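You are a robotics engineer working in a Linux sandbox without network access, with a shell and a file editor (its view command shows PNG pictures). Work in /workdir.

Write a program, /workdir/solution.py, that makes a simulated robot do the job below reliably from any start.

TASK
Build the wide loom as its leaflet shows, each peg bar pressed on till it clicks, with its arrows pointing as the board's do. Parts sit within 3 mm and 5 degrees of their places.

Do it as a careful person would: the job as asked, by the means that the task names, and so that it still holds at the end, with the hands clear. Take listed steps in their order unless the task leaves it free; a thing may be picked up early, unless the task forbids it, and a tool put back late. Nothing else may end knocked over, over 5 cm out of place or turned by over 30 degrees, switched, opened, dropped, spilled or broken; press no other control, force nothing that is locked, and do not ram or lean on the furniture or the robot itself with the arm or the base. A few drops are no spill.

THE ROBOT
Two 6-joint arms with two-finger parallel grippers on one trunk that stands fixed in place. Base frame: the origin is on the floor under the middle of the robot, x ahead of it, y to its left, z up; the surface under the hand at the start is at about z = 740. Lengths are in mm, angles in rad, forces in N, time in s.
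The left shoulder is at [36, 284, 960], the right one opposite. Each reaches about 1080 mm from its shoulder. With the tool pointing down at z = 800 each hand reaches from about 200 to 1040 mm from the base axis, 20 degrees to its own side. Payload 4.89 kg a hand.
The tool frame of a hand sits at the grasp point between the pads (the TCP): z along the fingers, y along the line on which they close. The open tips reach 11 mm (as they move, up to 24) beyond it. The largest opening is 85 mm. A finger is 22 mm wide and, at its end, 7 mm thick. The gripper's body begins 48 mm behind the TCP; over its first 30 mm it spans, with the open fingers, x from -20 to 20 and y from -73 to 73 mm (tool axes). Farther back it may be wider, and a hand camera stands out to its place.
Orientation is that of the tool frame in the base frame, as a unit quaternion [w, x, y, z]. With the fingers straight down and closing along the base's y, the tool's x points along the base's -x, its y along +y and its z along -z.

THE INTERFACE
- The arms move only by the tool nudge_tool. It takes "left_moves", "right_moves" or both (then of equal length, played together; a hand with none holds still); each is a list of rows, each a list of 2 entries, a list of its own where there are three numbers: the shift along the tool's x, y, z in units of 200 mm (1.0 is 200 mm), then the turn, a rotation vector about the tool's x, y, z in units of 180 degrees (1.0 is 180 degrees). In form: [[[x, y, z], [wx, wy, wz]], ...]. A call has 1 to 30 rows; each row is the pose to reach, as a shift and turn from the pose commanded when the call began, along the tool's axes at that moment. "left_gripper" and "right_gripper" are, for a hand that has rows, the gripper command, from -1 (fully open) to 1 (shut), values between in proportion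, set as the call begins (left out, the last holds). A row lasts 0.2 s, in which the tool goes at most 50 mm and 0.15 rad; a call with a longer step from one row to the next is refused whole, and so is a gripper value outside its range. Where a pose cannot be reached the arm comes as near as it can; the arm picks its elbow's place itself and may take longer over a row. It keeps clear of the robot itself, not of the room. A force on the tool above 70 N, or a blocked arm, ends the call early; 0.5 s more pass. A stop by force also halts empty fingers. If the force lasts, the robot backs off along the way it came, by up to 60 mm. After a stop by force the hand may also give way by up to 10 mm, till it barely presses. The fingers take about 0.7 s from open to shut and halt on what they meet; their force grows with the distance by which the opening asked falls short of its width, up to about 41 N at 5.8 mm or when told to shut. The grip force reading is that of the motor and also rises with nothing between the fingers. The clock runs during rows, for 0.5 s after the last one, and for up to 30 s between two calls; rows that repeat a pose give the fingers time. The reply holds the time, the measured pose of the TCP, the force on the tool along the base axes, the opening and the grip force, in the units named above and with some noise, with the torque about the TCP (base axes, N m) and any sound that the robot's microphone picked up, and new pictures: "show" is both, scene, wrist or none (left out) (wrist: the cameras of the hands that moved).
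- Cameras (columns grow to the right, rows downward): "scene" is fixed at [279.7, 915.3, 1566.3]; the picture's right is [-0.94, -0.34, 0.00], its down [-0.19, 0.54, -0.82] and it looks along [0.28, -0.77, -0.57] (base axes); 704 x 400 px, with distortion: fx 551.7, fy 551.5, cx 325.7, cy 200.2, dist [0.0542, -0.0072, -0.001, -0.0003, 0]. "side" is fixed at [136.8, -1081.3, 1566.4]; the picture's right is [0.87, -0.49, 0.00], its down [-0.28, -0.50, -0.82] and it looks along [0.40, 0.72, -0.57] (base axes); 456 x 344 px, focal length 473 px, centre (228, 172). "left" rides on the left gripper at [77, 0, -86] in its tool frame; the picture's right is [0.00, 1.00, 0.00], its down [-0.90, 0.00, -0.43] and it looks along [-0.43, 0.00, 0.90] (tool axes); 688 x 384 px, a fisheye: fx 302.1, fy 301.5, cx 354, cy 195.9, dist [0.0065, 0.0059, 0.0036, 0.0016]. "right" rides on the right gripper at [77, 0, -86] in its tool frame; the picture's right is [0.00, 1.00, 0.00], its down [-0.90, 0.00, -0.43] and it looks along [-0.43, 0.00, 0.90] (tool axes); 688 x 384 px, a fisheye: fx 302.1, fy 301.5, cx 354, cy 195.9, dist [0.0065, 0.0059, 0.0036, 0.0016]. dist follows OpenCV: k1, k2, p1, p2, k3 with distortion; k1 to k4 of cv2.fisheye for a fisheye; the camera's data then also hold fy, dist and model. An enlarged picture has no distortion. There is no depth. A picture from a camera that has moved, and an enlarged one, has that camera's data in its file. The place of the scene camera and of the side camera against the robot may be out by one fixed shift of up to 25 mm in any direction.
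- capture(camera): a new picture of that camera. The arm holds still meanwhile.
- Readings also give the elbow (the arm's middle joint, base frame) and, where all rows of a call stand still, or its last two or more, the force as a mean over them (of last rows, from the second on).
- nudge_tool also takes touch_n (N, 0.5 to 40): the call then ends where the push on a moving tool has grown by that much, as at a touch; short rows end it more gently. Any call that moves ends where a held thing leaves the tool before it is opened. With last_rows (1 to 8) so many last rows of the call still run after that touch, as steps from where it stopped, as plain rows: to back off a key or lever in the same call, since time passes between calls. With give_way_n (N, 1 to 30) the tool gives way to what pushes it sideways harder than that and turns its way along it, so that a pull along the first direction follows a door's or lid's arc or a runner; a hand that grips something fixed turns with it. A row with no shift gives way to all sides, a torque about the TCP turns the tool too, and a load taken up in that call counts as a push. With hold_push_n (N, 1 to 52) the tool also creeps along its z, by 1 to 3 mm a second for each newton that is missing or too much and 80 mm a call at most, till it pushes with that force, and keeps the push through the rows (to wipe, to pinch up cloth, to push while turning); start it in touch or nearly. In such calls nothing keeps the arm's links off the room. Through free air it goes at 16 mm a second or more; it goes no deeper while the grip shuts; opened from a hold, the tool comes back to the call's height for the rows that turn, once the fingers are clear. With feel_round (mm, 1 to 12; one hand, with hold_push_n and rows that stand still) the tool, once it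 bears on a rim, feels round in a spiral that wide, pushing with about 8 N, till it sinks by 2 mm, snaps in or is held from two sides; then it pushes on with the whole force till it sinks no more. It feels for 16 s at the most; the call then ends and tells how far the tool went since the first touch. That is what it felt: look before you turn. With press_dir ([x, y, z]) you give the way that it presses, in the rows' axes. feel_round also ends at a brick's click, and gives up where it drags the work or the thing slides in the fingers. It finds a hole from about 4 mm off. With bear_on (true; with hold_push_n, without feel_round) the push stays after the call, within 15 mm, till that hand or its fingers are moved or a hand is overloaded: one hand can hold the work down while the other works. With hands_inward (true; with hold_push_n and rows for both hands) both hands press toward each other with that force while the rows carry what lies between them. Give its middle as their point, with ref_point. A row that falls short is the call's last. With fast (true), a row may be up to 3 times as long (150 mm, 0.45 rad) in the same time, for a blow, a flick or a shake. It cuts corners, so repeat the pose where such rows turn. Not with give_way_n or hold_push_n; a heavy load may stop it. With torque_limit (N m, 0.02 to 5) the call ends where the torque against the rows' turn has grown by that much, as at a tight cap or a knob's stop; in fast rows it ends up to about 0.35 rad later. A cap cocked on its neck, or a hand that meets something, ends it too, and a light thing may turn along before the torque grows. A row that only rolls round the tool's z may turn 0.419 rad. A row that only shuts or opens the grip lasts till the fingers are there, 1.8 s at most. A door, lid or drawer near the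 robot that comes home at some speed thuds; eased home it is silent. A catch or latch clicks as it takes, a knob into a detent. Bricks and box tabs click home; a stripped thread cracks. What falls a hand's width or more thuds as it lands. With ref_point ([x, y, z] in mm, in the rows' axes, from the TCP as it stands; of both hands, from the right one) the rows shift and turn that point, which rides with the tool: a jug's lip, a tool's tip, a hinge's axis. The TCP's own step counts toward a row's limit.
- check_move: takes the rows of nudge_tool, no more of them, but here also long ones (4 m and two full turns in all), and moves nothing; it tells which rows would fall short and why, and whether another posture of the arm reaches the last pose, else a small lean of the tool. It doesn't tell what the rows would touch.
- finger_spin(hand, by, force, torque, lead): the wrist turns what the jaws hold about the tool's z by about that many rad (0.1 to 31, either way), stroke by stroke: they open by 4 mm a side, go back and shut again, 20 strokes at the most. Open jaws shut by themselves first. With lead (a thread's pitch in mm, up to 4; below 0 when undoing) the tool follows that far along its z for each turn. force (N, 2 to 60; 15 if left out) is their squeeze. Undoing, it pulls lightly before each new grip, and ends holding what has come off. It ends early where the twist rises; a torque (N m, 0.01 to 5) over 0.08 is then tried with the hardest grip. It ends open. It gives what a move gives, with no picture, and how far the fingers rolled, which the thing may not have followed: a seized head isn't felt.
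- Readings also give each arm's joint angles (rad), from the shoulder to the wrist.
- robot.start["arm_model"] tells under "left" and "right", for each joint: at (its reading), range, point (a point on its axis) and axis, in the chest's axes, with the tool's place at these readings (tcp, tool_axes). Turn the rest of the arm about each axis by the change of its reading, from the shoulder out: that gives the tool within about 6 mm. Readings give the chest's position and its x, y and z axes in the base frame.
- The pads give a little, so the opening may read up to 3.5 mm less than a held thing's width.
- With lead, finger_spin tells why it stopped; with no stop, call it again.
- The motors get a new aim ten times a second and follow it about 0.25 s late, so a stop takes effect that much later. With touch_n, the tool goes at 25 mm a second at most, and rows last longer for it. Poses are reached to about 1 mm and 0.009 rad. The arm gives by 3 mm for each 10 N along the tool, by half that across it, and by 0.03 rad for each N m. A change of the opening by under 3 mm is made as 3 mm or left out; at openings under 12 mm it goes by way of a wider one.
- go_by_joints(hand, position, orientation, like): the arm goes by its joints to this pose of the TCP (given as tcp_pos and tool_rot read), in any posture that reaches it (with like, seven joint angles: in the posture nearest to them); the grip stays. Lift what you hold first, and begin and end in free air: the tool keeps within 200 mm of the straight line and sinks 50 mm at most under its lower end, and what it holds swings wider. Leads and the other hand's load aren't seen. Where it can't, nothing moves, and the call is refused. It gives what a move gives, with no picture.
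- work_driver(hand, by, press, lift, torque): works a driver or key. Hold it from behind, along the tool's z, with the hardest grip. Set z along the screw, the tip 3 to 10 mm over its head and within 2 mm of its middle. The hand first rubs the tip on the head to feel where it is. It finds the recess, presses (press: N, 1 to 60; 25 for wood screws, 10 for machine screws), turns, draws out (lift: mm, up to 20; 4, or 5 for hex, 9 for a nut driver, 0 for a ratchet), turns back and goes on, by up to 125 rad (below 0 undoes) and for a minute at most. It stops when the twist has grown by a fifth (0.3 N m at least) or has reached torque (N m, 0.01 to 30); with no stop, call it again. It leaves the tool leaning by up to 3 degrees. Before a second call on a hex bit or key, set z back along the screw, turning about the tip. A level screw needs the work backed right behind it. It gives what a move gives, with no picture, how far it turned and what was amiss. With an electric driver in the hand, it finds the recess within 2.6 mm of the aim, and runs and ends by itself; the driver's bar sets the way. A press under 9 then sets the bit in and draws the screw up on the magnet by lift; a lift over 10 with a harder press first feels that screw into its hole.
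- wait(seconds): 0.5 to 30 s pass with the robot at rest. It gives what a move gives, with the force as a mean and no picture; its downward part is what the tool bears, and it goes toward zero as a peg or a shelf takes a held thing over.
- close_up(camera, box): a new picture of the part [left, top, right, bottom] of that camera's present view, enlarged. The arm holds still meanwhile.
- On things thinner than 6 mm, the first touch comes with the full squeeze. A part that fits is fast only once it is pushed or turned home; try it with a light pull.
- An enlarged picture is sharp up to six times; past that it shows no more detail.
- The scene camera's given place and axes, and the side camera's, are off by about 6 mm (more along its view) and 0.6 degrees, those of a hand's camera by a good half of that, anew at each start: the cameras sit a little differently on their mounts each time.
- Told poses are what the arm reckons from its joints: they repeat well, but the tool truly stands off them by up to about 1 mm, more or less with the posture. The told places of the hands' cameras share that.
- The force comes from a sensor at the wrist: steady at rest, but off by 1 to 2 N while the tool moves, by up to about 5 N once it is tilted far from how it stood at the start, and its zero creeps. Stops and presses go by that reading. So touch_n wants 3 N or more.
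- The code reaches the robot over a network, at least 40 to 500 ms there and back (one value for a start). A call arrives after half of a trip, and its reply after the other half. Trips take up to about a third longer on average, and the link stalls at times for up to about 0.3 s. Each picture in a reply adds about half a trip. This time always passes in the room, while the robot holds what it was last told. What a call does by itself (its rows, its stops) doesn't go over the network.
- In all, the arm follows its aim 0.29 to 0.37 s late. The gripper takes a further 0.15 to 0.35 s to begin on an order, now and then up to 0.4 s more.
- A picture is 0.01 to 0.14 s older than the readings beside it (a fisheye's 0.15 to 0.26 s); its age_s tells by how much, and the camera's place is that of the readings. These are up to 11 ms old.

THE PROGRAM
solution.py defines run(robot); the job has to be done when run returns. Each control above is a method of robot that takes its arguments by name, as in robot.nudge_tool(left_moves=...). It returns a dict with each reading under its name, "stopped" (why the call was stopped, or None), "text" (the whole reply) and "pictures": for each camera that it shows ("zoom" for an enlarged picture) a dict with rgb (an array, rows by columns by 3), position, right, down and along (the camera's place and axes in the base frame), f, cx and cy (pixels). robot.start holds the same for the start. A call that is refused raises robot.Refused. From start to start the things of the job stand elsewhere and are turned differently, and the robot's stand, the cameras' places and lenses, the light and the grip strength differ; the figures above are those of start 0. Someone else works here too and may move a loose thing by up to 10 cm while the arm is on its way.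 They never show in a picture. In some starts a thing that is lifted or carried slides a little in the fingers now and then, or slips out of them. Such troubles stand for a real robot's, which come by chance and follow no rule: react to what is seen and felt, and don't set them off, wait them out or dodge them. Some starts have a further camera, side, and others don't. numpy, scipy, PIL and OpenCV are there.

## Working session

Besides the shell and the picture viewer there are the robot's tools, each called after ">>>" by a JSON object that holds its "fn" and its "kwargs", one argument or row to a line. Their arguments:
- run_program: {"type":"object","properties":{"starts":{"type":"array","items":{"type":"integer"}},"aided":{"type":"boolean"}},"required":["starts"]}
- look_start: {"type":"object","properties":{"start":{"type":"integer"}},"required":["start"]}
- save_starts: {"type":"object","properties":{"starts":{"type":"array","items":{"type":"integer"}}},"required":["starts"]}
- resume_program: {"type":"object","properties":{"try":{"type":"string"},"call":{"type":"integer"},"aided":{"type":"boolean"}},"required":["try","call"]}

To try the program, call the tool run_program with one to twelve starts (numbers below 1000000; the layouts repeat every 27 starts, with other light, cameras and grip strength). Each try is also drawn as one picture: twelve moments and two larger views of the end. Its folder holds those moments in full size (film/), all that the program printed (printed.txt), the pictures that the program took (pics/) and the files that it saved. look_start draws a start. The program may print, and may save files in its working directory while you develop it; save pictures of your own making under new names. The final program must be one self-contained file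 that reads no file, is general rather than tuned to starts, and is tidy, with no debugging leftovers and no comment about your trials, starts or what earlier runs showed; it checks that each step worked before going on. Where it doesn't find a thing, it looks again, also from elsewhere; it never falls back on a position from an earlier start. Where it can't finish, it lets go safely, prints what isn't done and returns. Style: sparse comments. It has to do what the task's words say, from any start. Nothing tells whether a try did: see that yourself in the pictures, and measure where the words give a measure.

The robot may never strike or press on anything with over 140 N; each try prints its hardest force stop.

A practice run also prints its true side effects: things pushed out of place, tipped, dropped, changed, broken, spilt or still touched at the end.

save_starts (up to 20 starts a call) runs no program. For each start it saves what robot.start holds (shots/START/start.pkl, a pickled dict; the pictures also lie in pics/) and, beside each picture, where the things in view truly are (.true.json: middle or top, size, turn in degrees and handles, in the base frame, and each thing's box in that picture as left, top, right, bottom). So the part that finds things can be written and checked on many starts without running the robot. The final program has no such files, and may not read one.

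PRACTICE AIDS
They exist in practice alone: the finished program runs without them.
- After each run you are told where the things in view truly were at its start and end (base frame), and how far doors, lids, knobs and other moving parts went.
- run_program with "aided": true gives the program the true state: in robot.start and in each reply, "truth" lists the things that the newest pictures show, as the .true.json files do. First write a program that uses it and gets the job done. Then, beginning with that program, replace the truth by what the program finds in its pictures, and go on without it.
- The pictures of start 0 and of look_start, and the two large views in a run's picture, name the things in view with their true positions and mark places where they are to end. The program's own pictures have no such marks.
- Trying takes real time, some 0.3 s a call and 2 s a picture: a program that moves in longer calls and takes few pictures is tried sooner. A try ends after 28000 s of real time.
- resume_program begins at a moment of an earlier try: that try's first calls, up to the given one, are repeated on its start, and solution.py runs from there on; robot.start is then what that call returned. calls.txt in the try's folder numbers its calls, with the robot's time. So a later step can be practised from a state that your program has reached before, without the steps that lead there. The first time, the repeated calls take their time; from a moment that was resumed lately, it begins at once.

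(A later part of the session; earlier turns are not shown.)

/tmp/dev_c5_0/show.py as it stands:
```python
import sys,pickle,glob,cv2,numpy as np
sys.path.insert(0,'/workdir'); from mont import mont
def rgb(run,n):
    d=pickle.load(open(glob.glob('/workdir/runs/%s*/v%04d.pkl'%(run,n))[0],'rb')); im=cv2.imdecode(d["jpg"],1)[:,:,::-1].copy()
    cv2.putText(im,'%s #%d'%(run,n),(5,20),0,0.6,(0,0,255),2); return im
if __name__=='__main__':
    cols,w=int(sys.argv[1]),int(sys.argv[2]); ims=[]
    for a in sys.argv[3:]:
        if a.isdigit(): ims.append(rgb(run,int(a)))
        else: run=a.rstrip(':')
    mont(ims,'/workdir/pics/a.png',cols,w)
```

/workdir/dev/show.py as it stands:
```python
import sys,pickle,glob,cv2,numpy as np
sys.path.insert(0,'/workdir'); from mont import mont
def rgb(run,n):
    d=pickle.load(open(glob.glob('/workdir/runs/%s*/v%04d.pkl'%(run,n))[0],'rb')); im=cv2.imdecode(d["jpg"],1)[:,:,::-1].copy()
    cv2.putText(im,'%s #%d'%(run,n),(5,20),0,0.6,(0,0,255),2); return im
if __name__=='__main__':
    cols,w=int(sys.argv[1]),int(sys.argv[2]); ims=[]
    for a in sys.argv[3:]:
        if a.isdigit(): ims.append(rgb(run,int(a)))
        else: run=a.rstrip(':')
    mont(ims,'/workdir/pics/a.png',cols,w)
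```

>>> {"fn": "run_program", "kwargs": {
  "starts": [54,56,58,60,62,64,66,70],
  "aided": true
}}

```text
start 54: the program ran to its end; ended at 4106 s after 1695 calls; force stops 0; side effects: none; picture: runs/029_start54/film.png
truly, at the start (base frame, mm): loom board middle [540.0, -116.0, 755.0], turned -34.0 degrees; stud rail middle [853.0, -167.0, 748.0], turned -9.0 degrees; stud rail middle [871.0, -1.0, 748.0], turned 175.0 degrees; stud rail middle [905.0, -210.0, 748.0], turned 5.0 degrees; stud rail middle [519.0, 135.0, 748.0], turned 118.0 degrees; pink peg bar middle [742.0, -143.0, 748.0], turned -99.0 degrees; pink peg bar middle [726.0, 122.0, 753.0], turned -84.0 degrees; teal peg bar middle [686.0, -435.0, 748.0], turned -160.0 degrees; teal peg bar middle [777.0, 206.0, 748.0], turned 179.0 degrees; yellow peg bar middle [758.0, -311.0, 748.0], turned -119.0 degrees; yellow peg bar middle [796.0, 99.0, 753.0], turned -113.0 degrees; teal peg bar middle [903.0, -394.0, 748.0], turned 32.0 degrees; teal peg bar middle [920.0, 179.0, 748.0], turned 78.0 degrees; pink peg bar middle [604.0, 222.0, 748.0], turned -175.0 degrees; pink peg bar middle [611.0, -326.0, 748.0], turned -126.0 degrees; large gear middle [666.0, -555.0, 767.0], turned -90.0 degrees
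truly, at the end (base frame, mm): loom board middle [540.0, -116.0, 755.0], turned -34.0 degrees; stud rail middle [562.0, -128.0, 768.0], turned 146.0 degrees; stud rail middle [521.0, -100.0, 768.0], turned 146.0 degrees; stud rail middle [603.0, -157.0, 768.0], turned 146.0 degrees; stud rail middle [479.0, -72.0, 768.0], turned 146.0 degrees; pink peg bar middle [742.0, -143.0, 748.0], turned -99.0 degrees; pink peg bar middle [747.0, 127.0, 753.0], turned -77.0 degrees; teal peg bar middle [578.0, -160.0, 787.0], turned -35.0 degrees; teal peg bar middle [600.0, -125.0, 785.0], turned -35.0 degrees; yellow peg bar middle [578.0, -140.0, 785.0], turned -35.0 degrees; yellow peg bar middle [496.0, -83.0, 785.0], turned -34.0 degrees; teal peg bar middle [518.0, -69.0, 785.0], turned -34.0 degrees; teal peg bar middle [600.0, 111.0, 753.0], turned 0.0 degrees; pink peg bar middle [604.0, 222.0, 748.0], turned -175.0 degrees; pink peg bar middle [609.0, -325.0, 748.0], turned -126.0 degrees; large gear middle [666.0, -555.0, 767.0], turned -90.0 degrees
fitted 8 ['too many attempts', 'teal parts not fitted: 2', 'pink parts not fitted: 4']

start 56: the program ran to its end; ended at 2200 s after 895 calls; force stops 0; side effects: none; picture: runs/029_start56/film.png
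truly, at the start (base frame, mm): loom board middle [679.0, -28.0, 755.0], turned -87.0 degrees; stud rail middle [804.0, -92.0, 748.0], turned -8.0 degrees; stud rail middle [850.0, 275.0, 748.0], turned 177.0 degrees; stud rail middle [852.0, -86.0, 748.0], turned -3.0 degrees; stud rail middle [830.0, 78.0, 748.0], turned -6.0 degrees; pink peg bar middle [453.0, -33.0, 748.0], turned -177.0 degrees; pink peg bar middle [465.0, 262.0, 748.0], turned 74.0 degrees; teal peg bar middle [467.0, -246.0, 748.0], turned 40.0 degrees; teal peg bar middle [693.0, 310.0, 748.0], turned -79.0 degrees; yellow peg bar middle [675.0, -247.0, 748.0], turned 170.0 degrees; yellow peg bar middle [622.0, 183.0, 748.0], turned 10.0 degrees; teal peg bar middle [498.0, -93.0, 748.0], turned 171.0 degrees; teal peg bar middle [711.0, 177.0, 753.0], turned -80.0 degrees; pink peg bar middle [500.0, 130.0, 748.0], turned -120.0 degrees; pink peg bar middle [724.0, -329.0, 748.0], turned 169.0 degrees; small gear middle [716.0, -405.0, 768.0], turned -90.0 degrees
truly, at the end (base frame, mm): loom board middle [688.0, -65.0, 755.0], turned -91.0 degrees; stud rail middle [690.0, -90.0, 768.0], turned -91.0 degrees; stud rail middle [691.0, 10.0, 768.0], turned -91.0 degrees; stud rail middle [690.0, -140.0, 768.0], turned -91.0 degrees; stud rail middle [691.0, -40.0, 768.0], turned 90.0 degrees; pink peg bar middle [643.0, -10.0, 785.0], turned -91.0 degrees; pink peg bar middle [738.0, -111.0, 785.0], turned -91.0 degrees; teal peg bar middle [714.0, -120.0, 785.0], turned -90.0 degrees; teal peg bar middle [667.0, -20.0, 785.0], turned -90.0 degrees; yellow peg bar middle [690.0, -110.0, 785.0], turned -90.0 degrees; yellow peg bar middle [680.0, -9.0, 787.0], turned -90.0 degrees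; teal peg bar middle [666.0, -120.0, 785.0], turned -90.0 degrees; teal peg bar middle [713.0, -28.0, 795.0], turned -85.0 degrees; pink peg bar middle [739.0, -11.0, 785.0], turned -90.0 degrees; pink peg bar middle [642.0, -110.0, 785.0], turned -90.0 degrees; large gear middle [616.0, -455.0, 767.0], turned -90.0 degrees
fitted 14 ['a yellow part is not seen to be in its place', 'a teal part is not seen to be in its place']

start 58: the program ran to its end; ended at 2547 s after 973 calls; force stops 0; side effects: none; picture: runs/029_start58/film.png
truly, at the start (base frame, mm): loom board middle [752.0, -86.0, 755.0], turned -97.0 degrees; stud rail middle [905.0, -191.0, 748.0], turned 4.0 degrees; stud rail middle [821.0, 144.0, 748.0], turned 10.0 degrees; stud rail middle [963.0, -236.0, 748.0], turned 178.0 degrees; stud rail middle [945.0, -20.0, 748.0], turned -4.0 degrees; pink peg bar middle [523.0, -167.0, 748.0], turned 84.0 degrees; pink peg bar middle [560.0, 53.0, 748.0], turned -88.0 degrees; teal peg bar middle [543.0, -398.0, 748.0], turned 40.0 degrees; teal peg bar middle [892.0, -10.0, 748.0], turned 93.0 degrees; yellow peg bar middle [892.0, -408.0, 748.0], turned 177.0 degrees; yellow peg bar middle [942.0, 255.0, 748.0], turned 7.0 degrees; teal peg bar middle [841.0, -301.0, 748.0], turned -106.0 degrees; teal peg bar middle [689.0, 103.0, 748.0], turned 15.0 degrees; pink peg bar middle [931.0, 147.0, 748.0], turned -115.0 degrees; pink peg bar middle [617.0, -261.0, 753.0], turned -74.0 degrees; large gear middle [716.0, -555.0, 767.0], turned -90.0 degrees
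truly, at the end (base frame, mm): loom board middle [757.0, -87.0, 755.0], turned -94.0 degrees; stud rail middle [754.0, -163.0, 768.0], turned -94.0 degrees; stud rail middle [765.0, -13.0, 768.0], turned 86.0 degrees; stud rail middle [758.0, -113.0, 768.0], turned 85.0 degrees; stud rail middle [761.0, -63.0, 768.0], turned -94.0 degrees; pink peg bar middle [708.0, -129.0, 785.0], turned -94.0 degrees; pink peg bar middle [812.0, -36.0, 785.0], turned -94.0 degrees; teal peg bar middle [732.0, -141.0, 785.0], turned -95.0 degrees; teal peg bar middle [787.0, -45.0, 785.0], turned -94.0 degrees; yellow peg bar middle [756.0, -132.0, 785.0], turned -94.0 degrees; yellow peg bar middle [764.0, -33.0, 785.0], turned -94.0 degrees; teal peg bar middle [779.0, -144.0, 785.0], turned -94.0 degrees; teal peg bar middle [739.0, -41.0, 785.0], turned -94.0 degrees; pink peg bar middle [716.0, -29.0, 785.0], turned -94.0 degrees; pink peg bar middle [804.0, -136.0, 785.0], turned -95.0 degrees; large gear middle [716.0, -555.0, 767.0], turned -90.0 degrees
fitted 14 []

start 60: the program ran to its end; ended at 2411 s after 972 calls; force stops 0; side effects: none; picture: runs/029_start60/film.png
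truly, at the start (base frame, mm): loom board middle [729.0, 50.0, 755.0], turned -90.0 degrees; stud rail middle [855.0, -35.0, 748.0], turned -5.0 degrees; stud rail middle [848.0, 130.0, 748.0], turned 1.0 degrees; stud rail middle [898.0, -58.0, 748.0], turned -4.0 degrees; stud rail middle [895.0, 121.0, 748.0], turned 1.0 degrees; pink peg bar middle [762.0, -169.0, 753.0], turned -98.0 degrees; pink peg bar middle [905.0, 291.0, 748.0], turned 4.0 degrees; teal peg bar middle [548.0, -218.0, 748.0], turned -32.0 degrees; teal peg bar middle [676.0, 336.0, 748.0], turned 53.0 degrees; yellow peg bar middle [659.0, -140.0, 748.0], turned -139.0 degrees; yellow peg bar middle [750.0, 234.0, 748.0], turned -179.0 degrees; teal peg bar middle [844.0, -183.0, 753.0], turned -82.0 degrees; teal peg bar middle [580.0, 102.0, 748.0], turned 94.0 degrees; pink peg bar middle [555.0, 281.0, 748.0], turned 39.0 degrees; pink peg bar middle [814.0, -300.0, 748.0], turned 7.0 degrees; large gear middle [666.0, -405.0, 767.0], turned -90.0 degrees
truly, at the end (base frame, mm): loom board middle [730.0, 50.0, 755.0], turned -90.0 degrees; stud rail middle [732.0, -25.0, 768.0], turned -90.0 degrees; stud rail middle [733.0, 125.0, 768.0], turned 90.0 degrees; stud rail middle [732.0, 25.0, 768.0], turned -91.0 degrees; stud rail middle [733.0, 75.0, 768.0], turned 90.0 degrees; pink peg bar middle [684.0, 5.0, 785.0], turned -91.0 degrees; pink peg bar middle [781.0, 105.0, 785.0], turned -89.0 degrees; teal peg bar middle [708.0, -5.0, 785.0], turned -90.0 degrees; teal peg bar middle [757.0, 95.0, 785.0], turned -90.0 degrees; yellow peg bar middle [732.0, 5.0, 785.0], turned -91.0 degrees; yellow peg bar middle [733.0, 105.0, 785.0], turned -91.0 degrees; teal peg bar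 middle [709.0, 95.0, 785.0], turned -90.0 degrees; teal peg bar middle [756.0, -5.0, 785.0], turned -90.0 degrees; pink peg bar middle [685.0, 105.0, 785.0], turned -90.0 degrees; pink peg bar middle [780.0, 5.0, 785.0], turned -90.0 degrees; large gear middle [666.0, -405.0, 767.0], turned -90.0 degrees
fitted 14 []

start 62: the program ran to its end; ended at 2496 s after 975 calls; force stops 0; side effects: none; picture: runs/029_start62/film.png
truly, at the start (base frame, mm): loom board middle [666.0, -16.0, 755.0], turned 3.0 degrees; stud rail middle [904.0, -42.0, 748.0], turned 2.0 degrees; stud rail middle [908.0, 140.0, 748.0], turned -5.0 degrees; stud rail middle [950.0, -88.0, 748.0], turned 5.0 degrees; stud rail middle [951.0, 142.0, 748.0], turned 1.0 degrees; pink peg bar middle [701.0, -288.0, 748.0], turned -171.0 degrees; pink peg bar middle [932.0, 300.0, 748.0], turned -90.0 degrees; teal peg bar middle [776.0, -196.0, 753.0], turned -64.0 degrees; teal peg bar middle [666.0, 249.0, 748.0], turned 162.0 degrees; yellow peg bar middle [842.0, -99.0, 753.0], turned 96.0 degrees; yellow peg bar middle [697.0, 143.0, 748.0], turned -48.0 degrees; teal peg bar middle [955.0, -253.0, 748.0], turned -158.0 degrees; teal peg bar middle [836.0, 40.0, 748.0], turned -106.0 degrees; pink peg bar middle [808.0, 407.0, 748.0], turned -153.0 degrees; pink peg bar middle [567.0, -233.0, 748.0], turned 46.0 degrees; large gear middle [716.0, -405.0, 767.0], turned -90.0 degrees
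truly, at the end (base frame, mm): loom board middle [666.0, -16.0, 755.0], turned 3.0 degrees; stud rail middle [641.0, -15.0, 768.0], turned 3.0 degrees; stud rail middle [591.0, -17.0, 768.0], turned -177.0 degrees; stud rail middle [740.0, -10.0, 768.0], turned 3.0 degrees; stud rail middle [691.0, -13.0, 768.0], turned 3.0 degrees; pink peg bar middle [613.0, -64.0, 785.0], turned 2.0 degrees; pink peg bar middle [608.0, 32.0, 785.0], turned 2.0 degrees; teal peg bar middle [722.0, -35.0, 785.0], turned 3.0 degrees; teal peg bar middle [620.0, 8.0, 785.0], turned 2.0 degrees; yellow peg bar middle [611.0, -16.0, 785.0], turned 2.0 degrees; yellow peg bar middle [711.0, -12.0, 785.0], turned 4.0 degrees; teal peg bar middle [622.0, -40.0, 785.0], turned 2.0 degrees; teal peg bar middle [719.0, 13.0, 785.0], turned 3.0 degrees; pink peg bar middle [708.0, 36.0, 785.0], turned 3.0 degrees; pink peg bar middle [713.0, -60.0, 785.0], turned 4.0 degrees; large gear middle [716.0, -405.0, 767.0], turned -90.0 degrees
fitted 14 []

start 64: the program ran to its end; ended at 2131 s after 884 calls; force stops 0; side effects: none; picture: runs/029_start64/film.png
truly, at the start (base frame, mm): loom board middle [794.0, 40.0, 755.0], turned -89.0 degrees; stud rail middle [907.0, -61.0, 748.0], turned 0.0 degrees; stud rail middle [893.0, 407.0, 748.0], turned 121.0 degrees; stud rail middle [952.0, -52.0, 748.0], turned -4.0 degrees; stud rail middle [929.0, 141.0, 748.0], turned -171.0 degrees; pink peg bar middle [513.0, -144.0, 748.0], turned 112.0 degrees; pink peg bar middle [1012.0, 313.0, 748.0], turned 5.0 degrees; teal peg bar middle [932.0, -250.0, 748.0], turned 57.0 degrees; teal peg bar middle [619.0, 203.0, 748.0], turned 18.0 degrees; yellow peg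 bar middle [758.0, -246.0, 748.0], turned -157.0 degrees; yellow peg bar middle [760.0, 234.0, 748.0], turned 164.0 degrees; teal peg bar middle [625.0, -81.0, 748.0], turned 75.0 degrees; teal peg bar middle [761.0, 352.0, 748.0], turned 72.0 degrees; pink peg bar middle [520.0, 270.0, 748.0], turned 176.0 degrees; pink peg bar middle [577.0, 98.0, 748.0], turned -77.0 degrees; large gear middle [716.0, -405.0, 767.0], turned -90.0 degrees
truly, at the end (base frame, mm): loom board middle [794.0, 37.0, 755.0], turned -86.0 degrees; stud rail middle [802.0, -37.0, 768.0], turned -86.0 degrees; stud rail middle [792.0, 112.0, 768.0], turned 94.0 degrees; stud rail middle [799.0, 12.0, 768.0], turned -86.0 degrees; stud rail middle [796.0, 62.0, 768.0], turned -86.0 degrees; pink peg bar middle [752.0, -11.0, 785.0], turned -86.0 degrees; pink peg bar middle [848.0, -5.0, 785.0], turned -86.0 degrees; teal peg bar middle [825.0, -16.0, 785.0], turned -87.0 degrees; teal peg bar middle [770.0, 80.0, 785.0], turned -86.0 degrees; yellow peg bar middle [800.0, -8.0, 785.0], turned -87.0 degrees; yellow peg bar middle [793.0, 92.0, 785.0], turned -86.0 degrees; teal peg bar middle [777.0, -19.0, 785.0], turned -86.0 degrees; teal peg bar middle [818.0, 84.0, 785.0], turned -86.0 degrees; pink peg bar middle [841.0, 95.0, 785.0], turned -86.0 degrees; pink peg bar middle [745.0, 89.0, 785.0], turned -86.0 degrees; large gear middle [716.0, -405.0, 767.0], turned -90.0 degrees
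fitted 14 []

start 66: the program ran to its end; ended at 2119 s after 872 calls; force stops 0; side effects: none; picture: runs/029_start66/film.png
truly, at the start (base frame, mm): loom board middle [678.0, -50.0, 755.0], turned -90.0 degrees; stud rail middle [709.0, -319.0, 748.0], turned 154.0 degrees; stud rail middle [846.0, 43.0, 748.0], turned 4.0 degrees; stud rail middle [860.0, -118.0, 748.0], turned -3.0 degrees; stud rail middle [720.0, 226.0, 748.0], turned -33.0 degrees; pink peg bar middle [604.0, -278.0, 748.0], turned -150.0 degrees; pink peg bar middle [805.0, -140.0, 748.0], turned -106.0 degrees; teal peg bar middle [395.0, -193.0, 748.0], turned 55.0 degrees; teal peg bar middle [595.0, 225.0, 748.0], turned 180.0 degrees; yellow peg bar middle [518.0, -130.0, 748.0], turned -92.0 degrees; yellow peg bar middle [607.0, 290.0, 748.0], turned 176.0 degrees; teal peg bar middle [713.0, -206.0, 748.0], turned -174.0 degrees; teal peg bar middle [935.0, 183.0, 748.0], turned -57.0 degrees; pink peg bar middle [553.0, 130.0, 748.0], turned -107.0 degrees; pink peg bar middle [476.0, -26.0, 748.0], turned -3.0 degrees; small gear middle [716.0, -455.0, 768.0], turned -90.0 degrees
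truly, at the end (base frame, mm): loom board middle [679.0, -50.0, 755.0], turned -90.0 degrees; stud rail middle [681.0, -125.0, 768.0], turned -90.0 degrees; stud rail middle [682.0, -25.0, 768.0], turned 90.0 degrees; stud rail middle [682.0, -75.0, 768.0], turned -90.0 degrees; stud rail middle [681.0, 25.0, 768.0], turned 90.0 degrees; pink peg bar middle [633.0, 5.0, 785.0], turned -90.0 degrees; pink peg bar middle [729.0, -95.0, 785.0], turned -91.0 degrees; teal peg bar middle [657.0, -105.0, 785.0], turned -90.0 degrees; teal peg bar middle [657.0, -5.0, 785.0], turned -90.0 degrees; yellow peg bar middle [681.0, -95.0, 785.0], turned -90.0 degrees; yellow peg bar middle [681.0, 5.0, 785.0], turned -90.0 degrees; teal peg bar middle [705.0, -105.0, 785.0], turned -90.0 degrees; teal peg bar middle [705.0, -5.0, 785.0], turned -90.0 degrees; pink peg bar middle [729.0, 5.0, 785.0], turned -90.0 degrees; pink peg bar middle [633.0, -95.0, 785.0], turned -90.0 degrees; large gear middle [616.0, -505.0, 767.0], turned -90.0 degrees
fitted 14 []

start 70: the program ran to its end; ended at 2332 s after 945 calls; force stops 0; side effects: none; picture: runs/029_start70/film.png
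truly, at the start (base frame, mm): loom board middle [760.0, -75.0, 755.0], turned -90.0 degrees; stud rail middle [898.0, -64.0, 748.0], turned -14.0 degrees; stud rail middle [885.0, 137.0, 748.0], turned 89.0 degrees; stud rail middle [956.0, -138.0, 748.0], turned -4.0 degrees; stud rail middle [960.0, 24.0, 748.0], turned 8.0 degrees; pink peg bar middle [711.0, -353.0, 748.0], turned 73.0 degrees; pink peg bar middle [931.0, 227.0, 748.0], turned 74.0 degrees; teal peg bar middle [527.0, -174.0, 748.0], turned -50.0 degrees; teal peg bar middle [778.0, 311.0, 748.0], turned 9.0 degrees; yellow peg bar middle [829.0, -309.0, 748.0], turned 131.0 degrees; yellow peg bar middle [820.0, 229.0, 748.0], turned 14.0 degrees; teal peg bar middle [1049.0, -285.0, 748.0], turned -170.0 degrees; teal peg bar middle [631.0, 142.0, 748.0], turned -96.0 degrees; pink peg bar middle [723.0, 191.0, 753.0], turned 91.0 degrees; pink peg bar middle [605.0, 4.0, 748.0], turned 48.0 degrees; small gear middle [816.0, -455.0, 768.0], turned -90.0 degrees
truly, at the end (base frame, mm): loom board middle [760.0, -75.0, 755.0], turned -90.0 degrees; stud rail middle [763.0, -150.0, 768.0], turned -90.0 degrees; stud rail middle [762.0, 0.0, 768.0], turned 91.0 degrees; stud rail middle [763.0, -100.0, 768.0], turned -90.0 degrees; stud rail middle [763.0, -50.0, 768.0], turned 91.0 degrees; pink peg bar middle [811.0, -119.0, 785.0], turned -90.0 degrees; pink peg bar middle [811.0, -19.0, 785.0], turned -89.0 degrees; teal peg bar middle [787.0, -29.0, 785.0], turned -90.0 degrees; teal peg bar middle [787.0, -129.0, 785.0], turned -89.0 degrees; yellow peg bar middle [763.0, -120.0, 785.0], turned -90.0 degrees; yellow peg bar middle [763.0, -20.0, 785.0], turned -89.0 degrees;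 teal peg bar middle [739.0, -130.0, 785.0], turned -90.0 degrees; teal peg bar middle [739.0, -30.0, 785.0], turned -89.0 degrees; pink peg bar middle [715.0, -20.0, 785.0], turned -89.0 degrees; pink peg bar middle [715.0, -120.0, 785.0], turned -90.0 degrees; large gear middle [716.0, -505.0, 767.0], turned -90.0 degrees
fitted 14 []
```

```bash
cd /workdir; f=runs/029_start54/log.txt; n=$(grep -n 'DROP' $f | tail -1 | cut -d: -f1); tail -n +$n $f | grep -vE 'settle|look' | cut -c1-130 | head -60
```

```text
 654.5 #302 DROP 7 teal [ 55. -25.  85.]
 657.8 #304 !! step Trouble the part left the fingers
 657.8 #304 PRINT Trying again: the part left the fingers
 673.8 #311 LOCATE teal teal@578,-159 y-34 r-25 m0.95 z47 pitch -0 9.4s
 673.8 #311 PICK right teal@578,-159 y-34 r-25 m4.00 use 3 cost 28 [575 -154 827 lean 0]
 694.4 #315    fit teal (0.1 -0.1 -0.1 | -0.0 -0.0 0.1) 0.91 205
 698.8 #317 FORGET teal@587,-203 y-34 r-25 m0.00
 700.6 #318    feel 4 -> True [0.3 0.3 4.8]
 705.9 #320    gap 0.0/0.0
 725.3 #328 LOCATE teal teal@578,-160 y-34 r-26 m0.95 z47 pitch -0 10.7s
 725.3 #328 PICK right teal@578,-160 y-34 r-26 m4.00 use 3 cost 28 [575 -155 827 lean 0]
 749.9 #332    fit teal (0.2 -0.0 -0.0 | -0.0 -0.0 0.0) 0.98 466
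 754.3 #334 FORGET teal@587,-204 y-34 r-26 m0.00
 756.1 #335    feel 4 -> True [-0.1 -0.1  4.7]
 761.4 #337    gap 0.0/0.0
 777.1 #344 LOCATE teal teal@578,-160 y-35 r-26 m0.96 z47 pitch -0 8.0s
 777.1 #344 PICK right teal@578,-160 y-35 r-26 m4.00 use 3 cost 29 [575 -155 827 lean 0]
 801.3 #349    fit teal (-0.1 -0.1 -0.1 | 0.0 0.0 -0.0) 0.98 277
 805.7 #351 FORGET teal@586,-204 y-35 r-26 m0.00
 807.5 #352    feel 4 -> True [0.4 0.3 5. ]
 813.1 #354    gap 0.0/0.0
 828.0 #361 LOCATE teal teal@579,-159 y-35 r-26 m0.95 z47 pitch -0 8.1s
 828.0 #361 PICK right teal@579,-159 y-35 r-26 m4.00 use 3 cost 31 [578 -155 827 lean 0]
 848.0 #365    fit teal (0.3 -0.5 -0.2 | 0.0 0.0 -0.1) 0.92 359
 852.3 #367 FORGET teal@587,-204 y-35 r-26 m0.00
 854.1 #368    feel 4 -> True [0.  0.1 5.3]
 859.7 #370    gap 0.0/0.0
 880.8 #378 LOCATE teal teal@579,-159 y-35 r-26 m0.95 z47 pitch -0 11.0s
 880.8 #378 PICK right teal@579,-159 y-35 r-26 m4.00 use 3 cost 37 [576 -154 827 lean 0]
 901.9 #382    fit teal (-0.1 -0.2 -0.1 | -0.0 -0.0 0.0) 0.92 204
 909.5 #386 FORGET teal@591,-228 y-35 r-26 m0.00
 911.3 #387    feel 4 -> True [0.1 0.2 4.7]
 918.5 #389    gap 0.0/0.0
 937.5 #397 LOCATE teal teal@580,-159 y-36 r-26 m0.96 z47 pitch -0 9.8s
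 937.5 #397 PICK right teal@580,-159 y-36 r-26 m4.00 use 3 cost 37 [577 -154 827 lean 0]
 961.3 #401    fit teal (0.3 0.2 0.1 | -0.0 -0.0 0.0) 0.98 464
 965.7 #403 FORGET teal@591,-228 y-36 r-26 m0.00
 967.6 #404    feel 4 -> True [0.2 0.1 3.8]
 974.8 #406    gap 0.0/0.0
 990.4 #413 LOCATE teal teal@579,-159 y-35 r-26 m0.96 z47 pitch -0 9.3s
 990.4 #413 PICK right teal@579,-159 y-35 r-26 m4.00 use 3 cost 38 [578 -155 827 lean 0]
1016.0 #418    fit teal (0.2 -0.0 -0.0 | 0.0 0.0 -0.0) 0.97 274
1022.0 #421 FORGET teal@587,-203 y-35 r-26 m0.00
1023.8 #422    feel 4 -> True [-0.3  0.3  4.1]
1029.3 #424    gap 0.0/0.0
1043.9 #431 LOCATE teal teal@579,-159 y-35 r-26 m0.95 z47 pitch -0 6.0s
1043.9 #431 PICK right teal@579,-159 y-35 r-26 m4.00 use 3 cost 39 [576 -154 827 lean 0]
1061.6 #435    fit teal (0.2 -0.2 -0.1 | 0.0 0.0 -0.1) 0.94 360
1066.0 #437 FORGET teal@591,-229 y-35 r-26 m0.00
1067.7 #438    feel 4 -> True [0.6 0.3 4.7]
1074.9 #440    gap 0.0/0.0
1096.1 #448 LOCATE teal teal@579,-159 y-35 r-26 m0.96 z47 pitch -0 8.1s
1109.2 #450 PICK right teal@903,-394 y31 r90 m1.65 use 1 cost 93 [902 -412 761 lean 20]
1118.3 #453    fit teal (0.3 -0.0 0.6 | -0.0 0.3 -0.0) 0.95 439
1126.3 #457    gap 67.3/67.3
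1126.3 #457 PUT teal@490,-300 y180 r6 m0.00 [500 -312 769 lean 64]
1143.2 #461    feel 5 -> True [-0.6 -0.2  6. ]
1153.5 #466 PICK right teal@490,-301 y-180 r-0 m1.99 use 0 cost 10 [500 -301 778 lean 0]
1160.6 #469    fit teal (0.2 -0.6 -0.0 | 0.0 -0.0 0.1) 0.97 395
1168.6 #473    gap 67.3/67.3
```

```bash
cd /workdir; f=runs/029_start56/log.txt; grep -E 'DROP|INSTALL|Fitted|!!|LOCATE|use 3|STOP|heard|FORGET' $f | cut -c1-130 | sed -n 12,110p
```

```text
 351.5 #164    heard snap
 356.6 #165 PRINT Fitted part 5 of 14 (yellow)
 429.1 #195 INSTALL yellow [-55.   0.]
 455.3 #209    heard snap
 459.9 #210 PRINT Fitted part 6 of 14 (yellow)
 480.6 #221 DROP 6 teal [-84.  28.  86.]
 484.1 #223 !! step Trouble the part left the fingers
 499.3 #230 LOCATE teal teal@724,94 y-92 r-88 m0.87 z30 pitch 16 7.1s
 604.6 #272 INSTALL teal [-45. -24.]
 635.5 #289    heard snap
 640.0 #290 PRINT Fitted part 7 of 14 (teal)
 710.8 #320 DROP 7 teal [-146.  -20.   86.]
 714.1 #322 !! step Trouble the part left the fingers
 789.7 #352 INSTALL teal [-45.  24.]
 823.1 #370    heard snap
 828.4 #371 PRINT Fitted part 8 of 14 (teal)
 893.6 #398 DROP 8 teal [-41.   0.  85.]
 897.3 #400 !! step Trouble the part left the fingers
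 913.5 #407 LOCATE teal teal@679,12 y-67 r0 m0.89 z71 pitch 0 11.7s
 941.9 #412 FORGET teal@679,12 y-67 r0 m4.00
 941.9 #412 !! pick Trouble a part does not lie as it was seen
 963.2 #419 LOCATE teal teal@699,11 y94 r70 m0.70 z51 pitch -0 9.8s
 963.2 #419 PICK left teal@699,11 y94 r70 m4.00 use 3 cost 43 [709 3 826 lean 0]
 990.8 #425 FORGET teal@694,81 y94 r70 m0.00
1016.7 #435 LOCATE teal teal@698,13 y-86 r-72 m0.72 z51 pitch -0 8.7s
1044.5 #443    heard pop
1049.2 #444 !! pick Trouble the fingers did not get hold of a part
1057.8 #448 FORGET teal@698,13 y-86 r-72 m0.00
1074.3 #454 LOCATE teal teal@694,14 y-86 r-46 m0.80 z54 pitch 0 9.7s
1074.3 #454 PICK left teal@694,14 y-86 r-46 m4.00 use 3 cost 35 [700 15 833 lean 0]
1100.3 #459 FORGET teal@691,59 y-86 r-46 m0.00
1120.4 #468 LOCATE teal teal@695,14 y-86 r-60 m0.71 z52 pitch -0 9.8s
1151.2 #476 !! pick Trouble something is in the way
1162.9 #479 FORGET teal@695,13 y-86 r-60 m0.00
1179.6 #485 LOCATE teal teal@694,14 y-86 r-61 m0.71 z52 pitch -0 9.3s
1199.9 #491 !! pick Trouble something is in the way
1205.2 #494 FORGET teal@694,14 y-86 r-61 m0.00
1221.9 #500 LOCATE teal teal@694,14 y-86 r-62 m0.74 z52 pitch -0 9.9s
1246.4 #508    heard pop
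1248.1 #508 !! pick Trouble the part left the fingers
1270.7 #516 LOCATE teal None 11.1s
1303.0 #525    heard thud
1321.0 #533 INSTALL teal [ 55. -24.]
1345.3 #546    heard snap
1349.3 #547 PRINT Fitted part 9 of 14 (teal)
1424.7 #576 DROP 9 teal [57. 15. 84.]
1428.0 #578 !! step Trouble the part left the fingers
1446.4 #585 LOCATE teal teal@730,-77 y96 r90 m0.84 z40 pitch -0 11.7s
1553.2 #624 INSTALL teal [55. 24.]
1577.8 #637    heard snap
1581.7 #638 PRINT Fitted part 10 of 14 (teal)
1653.2 #666 DROP 10 pink [-65. -48.  85.]
1656.7 #668 !! step Trouble the part left the fingers
1672.5 #675 LOCATE pink pink@629,74 y-84 r-13 m0.95 z42 pitch 16 6.7s
1729.8 #699 INSTALL pink [-55. -48.]
1756.5 #714    heard snap
1761.0 #715 PRINT Fitted part 11 of 14 (pink)
1824.1 #742 DROP 11 pink [-79.  31.  86.]
1828.2 #744 !! step Trouble the part left the fingers
1844.7 #751 LOCATE pink pink@694,86 y-48 r-11 m0.94 z25 pitch 13 8.5s
1872.7 #759 INSTALL pink [-55.  48.]
1898.4 #773    heard snap
1902.5 #774 PRINT Fitted part 12 of 14 (pink)
1971.8 #801 DROP 12 pink [ 75. -93.  85.]
1975.3 #803 !! step Trouble the part left the fingers
2009.7 #818 INSTALL pink [ 45. -48.]
2032.3 #831    heard snap
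2036.2 #832 PRINT Fitted part 13 of 14 (pink)
2106.6 #859 DROP 13 pink [45. -9. 85.]
2109.9 #861 !! step Trouble the part left the fingers
2130.2 #868 LOCATE pink pink@683,-107 y-101 r0 m0.95 z71 pitch 0 12.9s
2161.1 #876 INSTALL pink [45. 48.]
2185.6 #890    heard snap
2190.2 #891 PRINT Fitted part 14 of 14 (pink)
```

```bash
cd /workdir; python3 dev/show.py 4 400 029_start54: 309 315 029_start56: 405 412 417 433 452 514; awk '$1>913 && $1<1060' runs/029_start56/log.txt | grep -v look | cut -c1-130;  awk '$1>1220 && $1<1330' runs/029_start56/log.txt | cut -c1-130
```

```text
 913.5 #407 LOCATE teal teal@679,12 y-67 r0 m0.89 z71 pitch 0 11.7s
 913.5 #407 PICK right teal@679,12 y-67 r0 m4.00 use 0 cost 11 [682 3 836 lean 0]
 941.9 #412    fit teal (1.0 0.9 -0.0 | 0.0 0.0 2.2) 0.14 399
 941.9 #412 FORGET teal@679,12 y-67 r0 m4.00
 941.9 #412 !! pick Trouble a part does not lie as it was seen
 941.9 #412 PRINT Trying again: a part does not lie as it was seen
 963.2 #419 LOCATE teal teal@699,11 y94 r70 m0.70 z51 pitch -0 9.8s
 963.2 #419 PICK left teal@699,11 y94 r70 m4.00 use 3 cost 43 [709 3 826 lean 0]
 986.1 #423    fit teal (0.3 -0.0 0.0 | -0.0 -0.0 -0.0) 0.83 333
 987.9 #424    settle [ 0.2  0.3 -0. ]
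 990.8 #425 FORGET teal@694,81 y94 r70 m0.00
 992.7 #426    feel 4 -> True [ 0.  -0.1  3.6]
1000.0 #428    gap 0.0/0.0
1016.7 #435 LOCATE teal teal@698,13 y-86 r-72 m0.72 z51 pitch -0 8.7s
1016.7 #435 PICK left teal@698,13 y-86 r-72 m4.00 use 2 cost 540 [706 -21 812 lean 33]
1039.8 #440    fit teal (-0.0 -0.0 -0.0 | 0.0 0.1 -0.0) 0.82 348
1041.7 #441    settle [-0.4  0.2  0.9]
1044.5 #443    heard pop
1049.2 #444 !! pick Trouble the fingers did not get hold of a part
1049.2 #444 PRINT Trying again: the fingers did not get hold of a part
1057.8 #448 FORGET teal@698,13 y-86 r-72 m0.00
1221.9 #500 look [694.  14.] left [704 22 900 lean 0] loose 5 miss {'teal': 1}
1221.9 #500 LOCATE teal teal@694,14 y-86 r-62 m0.74 z52 pitch -0 9.9s
1221.9 #500 PICK left teal@694,14 y-86 r-62 m4.00 use 2 cost 541 [702 -20 811 lean 33]
1240.0 #504    fit teal (0.4 -0.1 -0.1 | 0.0 -0.0 0.0) 0.76 373
1241.9 #505    settle [ 0.3  0.3 -0. ]
1246.4 #508    heard pop
1248.1 #508 !! pick Trouble the part left the fingers
1248.1 #508 PRINT Trying again: the part left the fingers
1259.8 #512 look [701. -21.] right [709 -31 900 lean 0] loose 5 miss {'teal': 1}
1265.5 #514 look [701. -21.] right [690 -28 900 lean 0] loose 5 miss {'teal': 1}
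1270.7 #516 look [701. -21.] right [696 -9 900 lean 0] loose 5 miss {'teal': 1}
1270.7 #516 LOCATE teal None 11.1s
1286.6 #518 look [650   0] right [632 -12 930 lean 0] loose 5 miss {'teal': 1}
1290.6 #520 look [850   0] right [831 -10 928 lean 0] loose 5 miss {'teal': 1}
1294.5 #522 look [ 650 -200] right [645 -222 930 lean 0] loose 5 miss {'teal': 1}
1303.0 #525    heard thud
1305.1 #526 look [650 200] left [630 208 931 lean 0] loose 6 miss {}
1305.1 #526 PICK left teal@575,198 y-2 r-0 m1.52 use 0 cost 15 [585 198 778 lean 0]
1312.5 #529    fit teal (0.1 0.4 -0.0 | 0.0 0.0 -0.2) 0.97 391
1314.4 #530    settle [-0.2  0.1 -0.3]
1321.0 #533    gap 67.1/67.3
1321.0 #533 INSTALL teal [ 55. -24.]
1325.0 #535    fit teal (-0.7 -0.2 -0.1 | -1.3 0.1 0.1) 0.99 272
1325.0 #535    fit board (-0.0 -1.0 -0.0 | -0.0 0.0 0.3) 0.82 1094
1329.6 #538    fit teal (0.0 0.1 0.3 | 0.4 0.2 0.0) 0.96 273
1329.6 #538    fit board (-0.0 0.3 0.0 | -0.0 0.0 -0.1) 0.88 968
```

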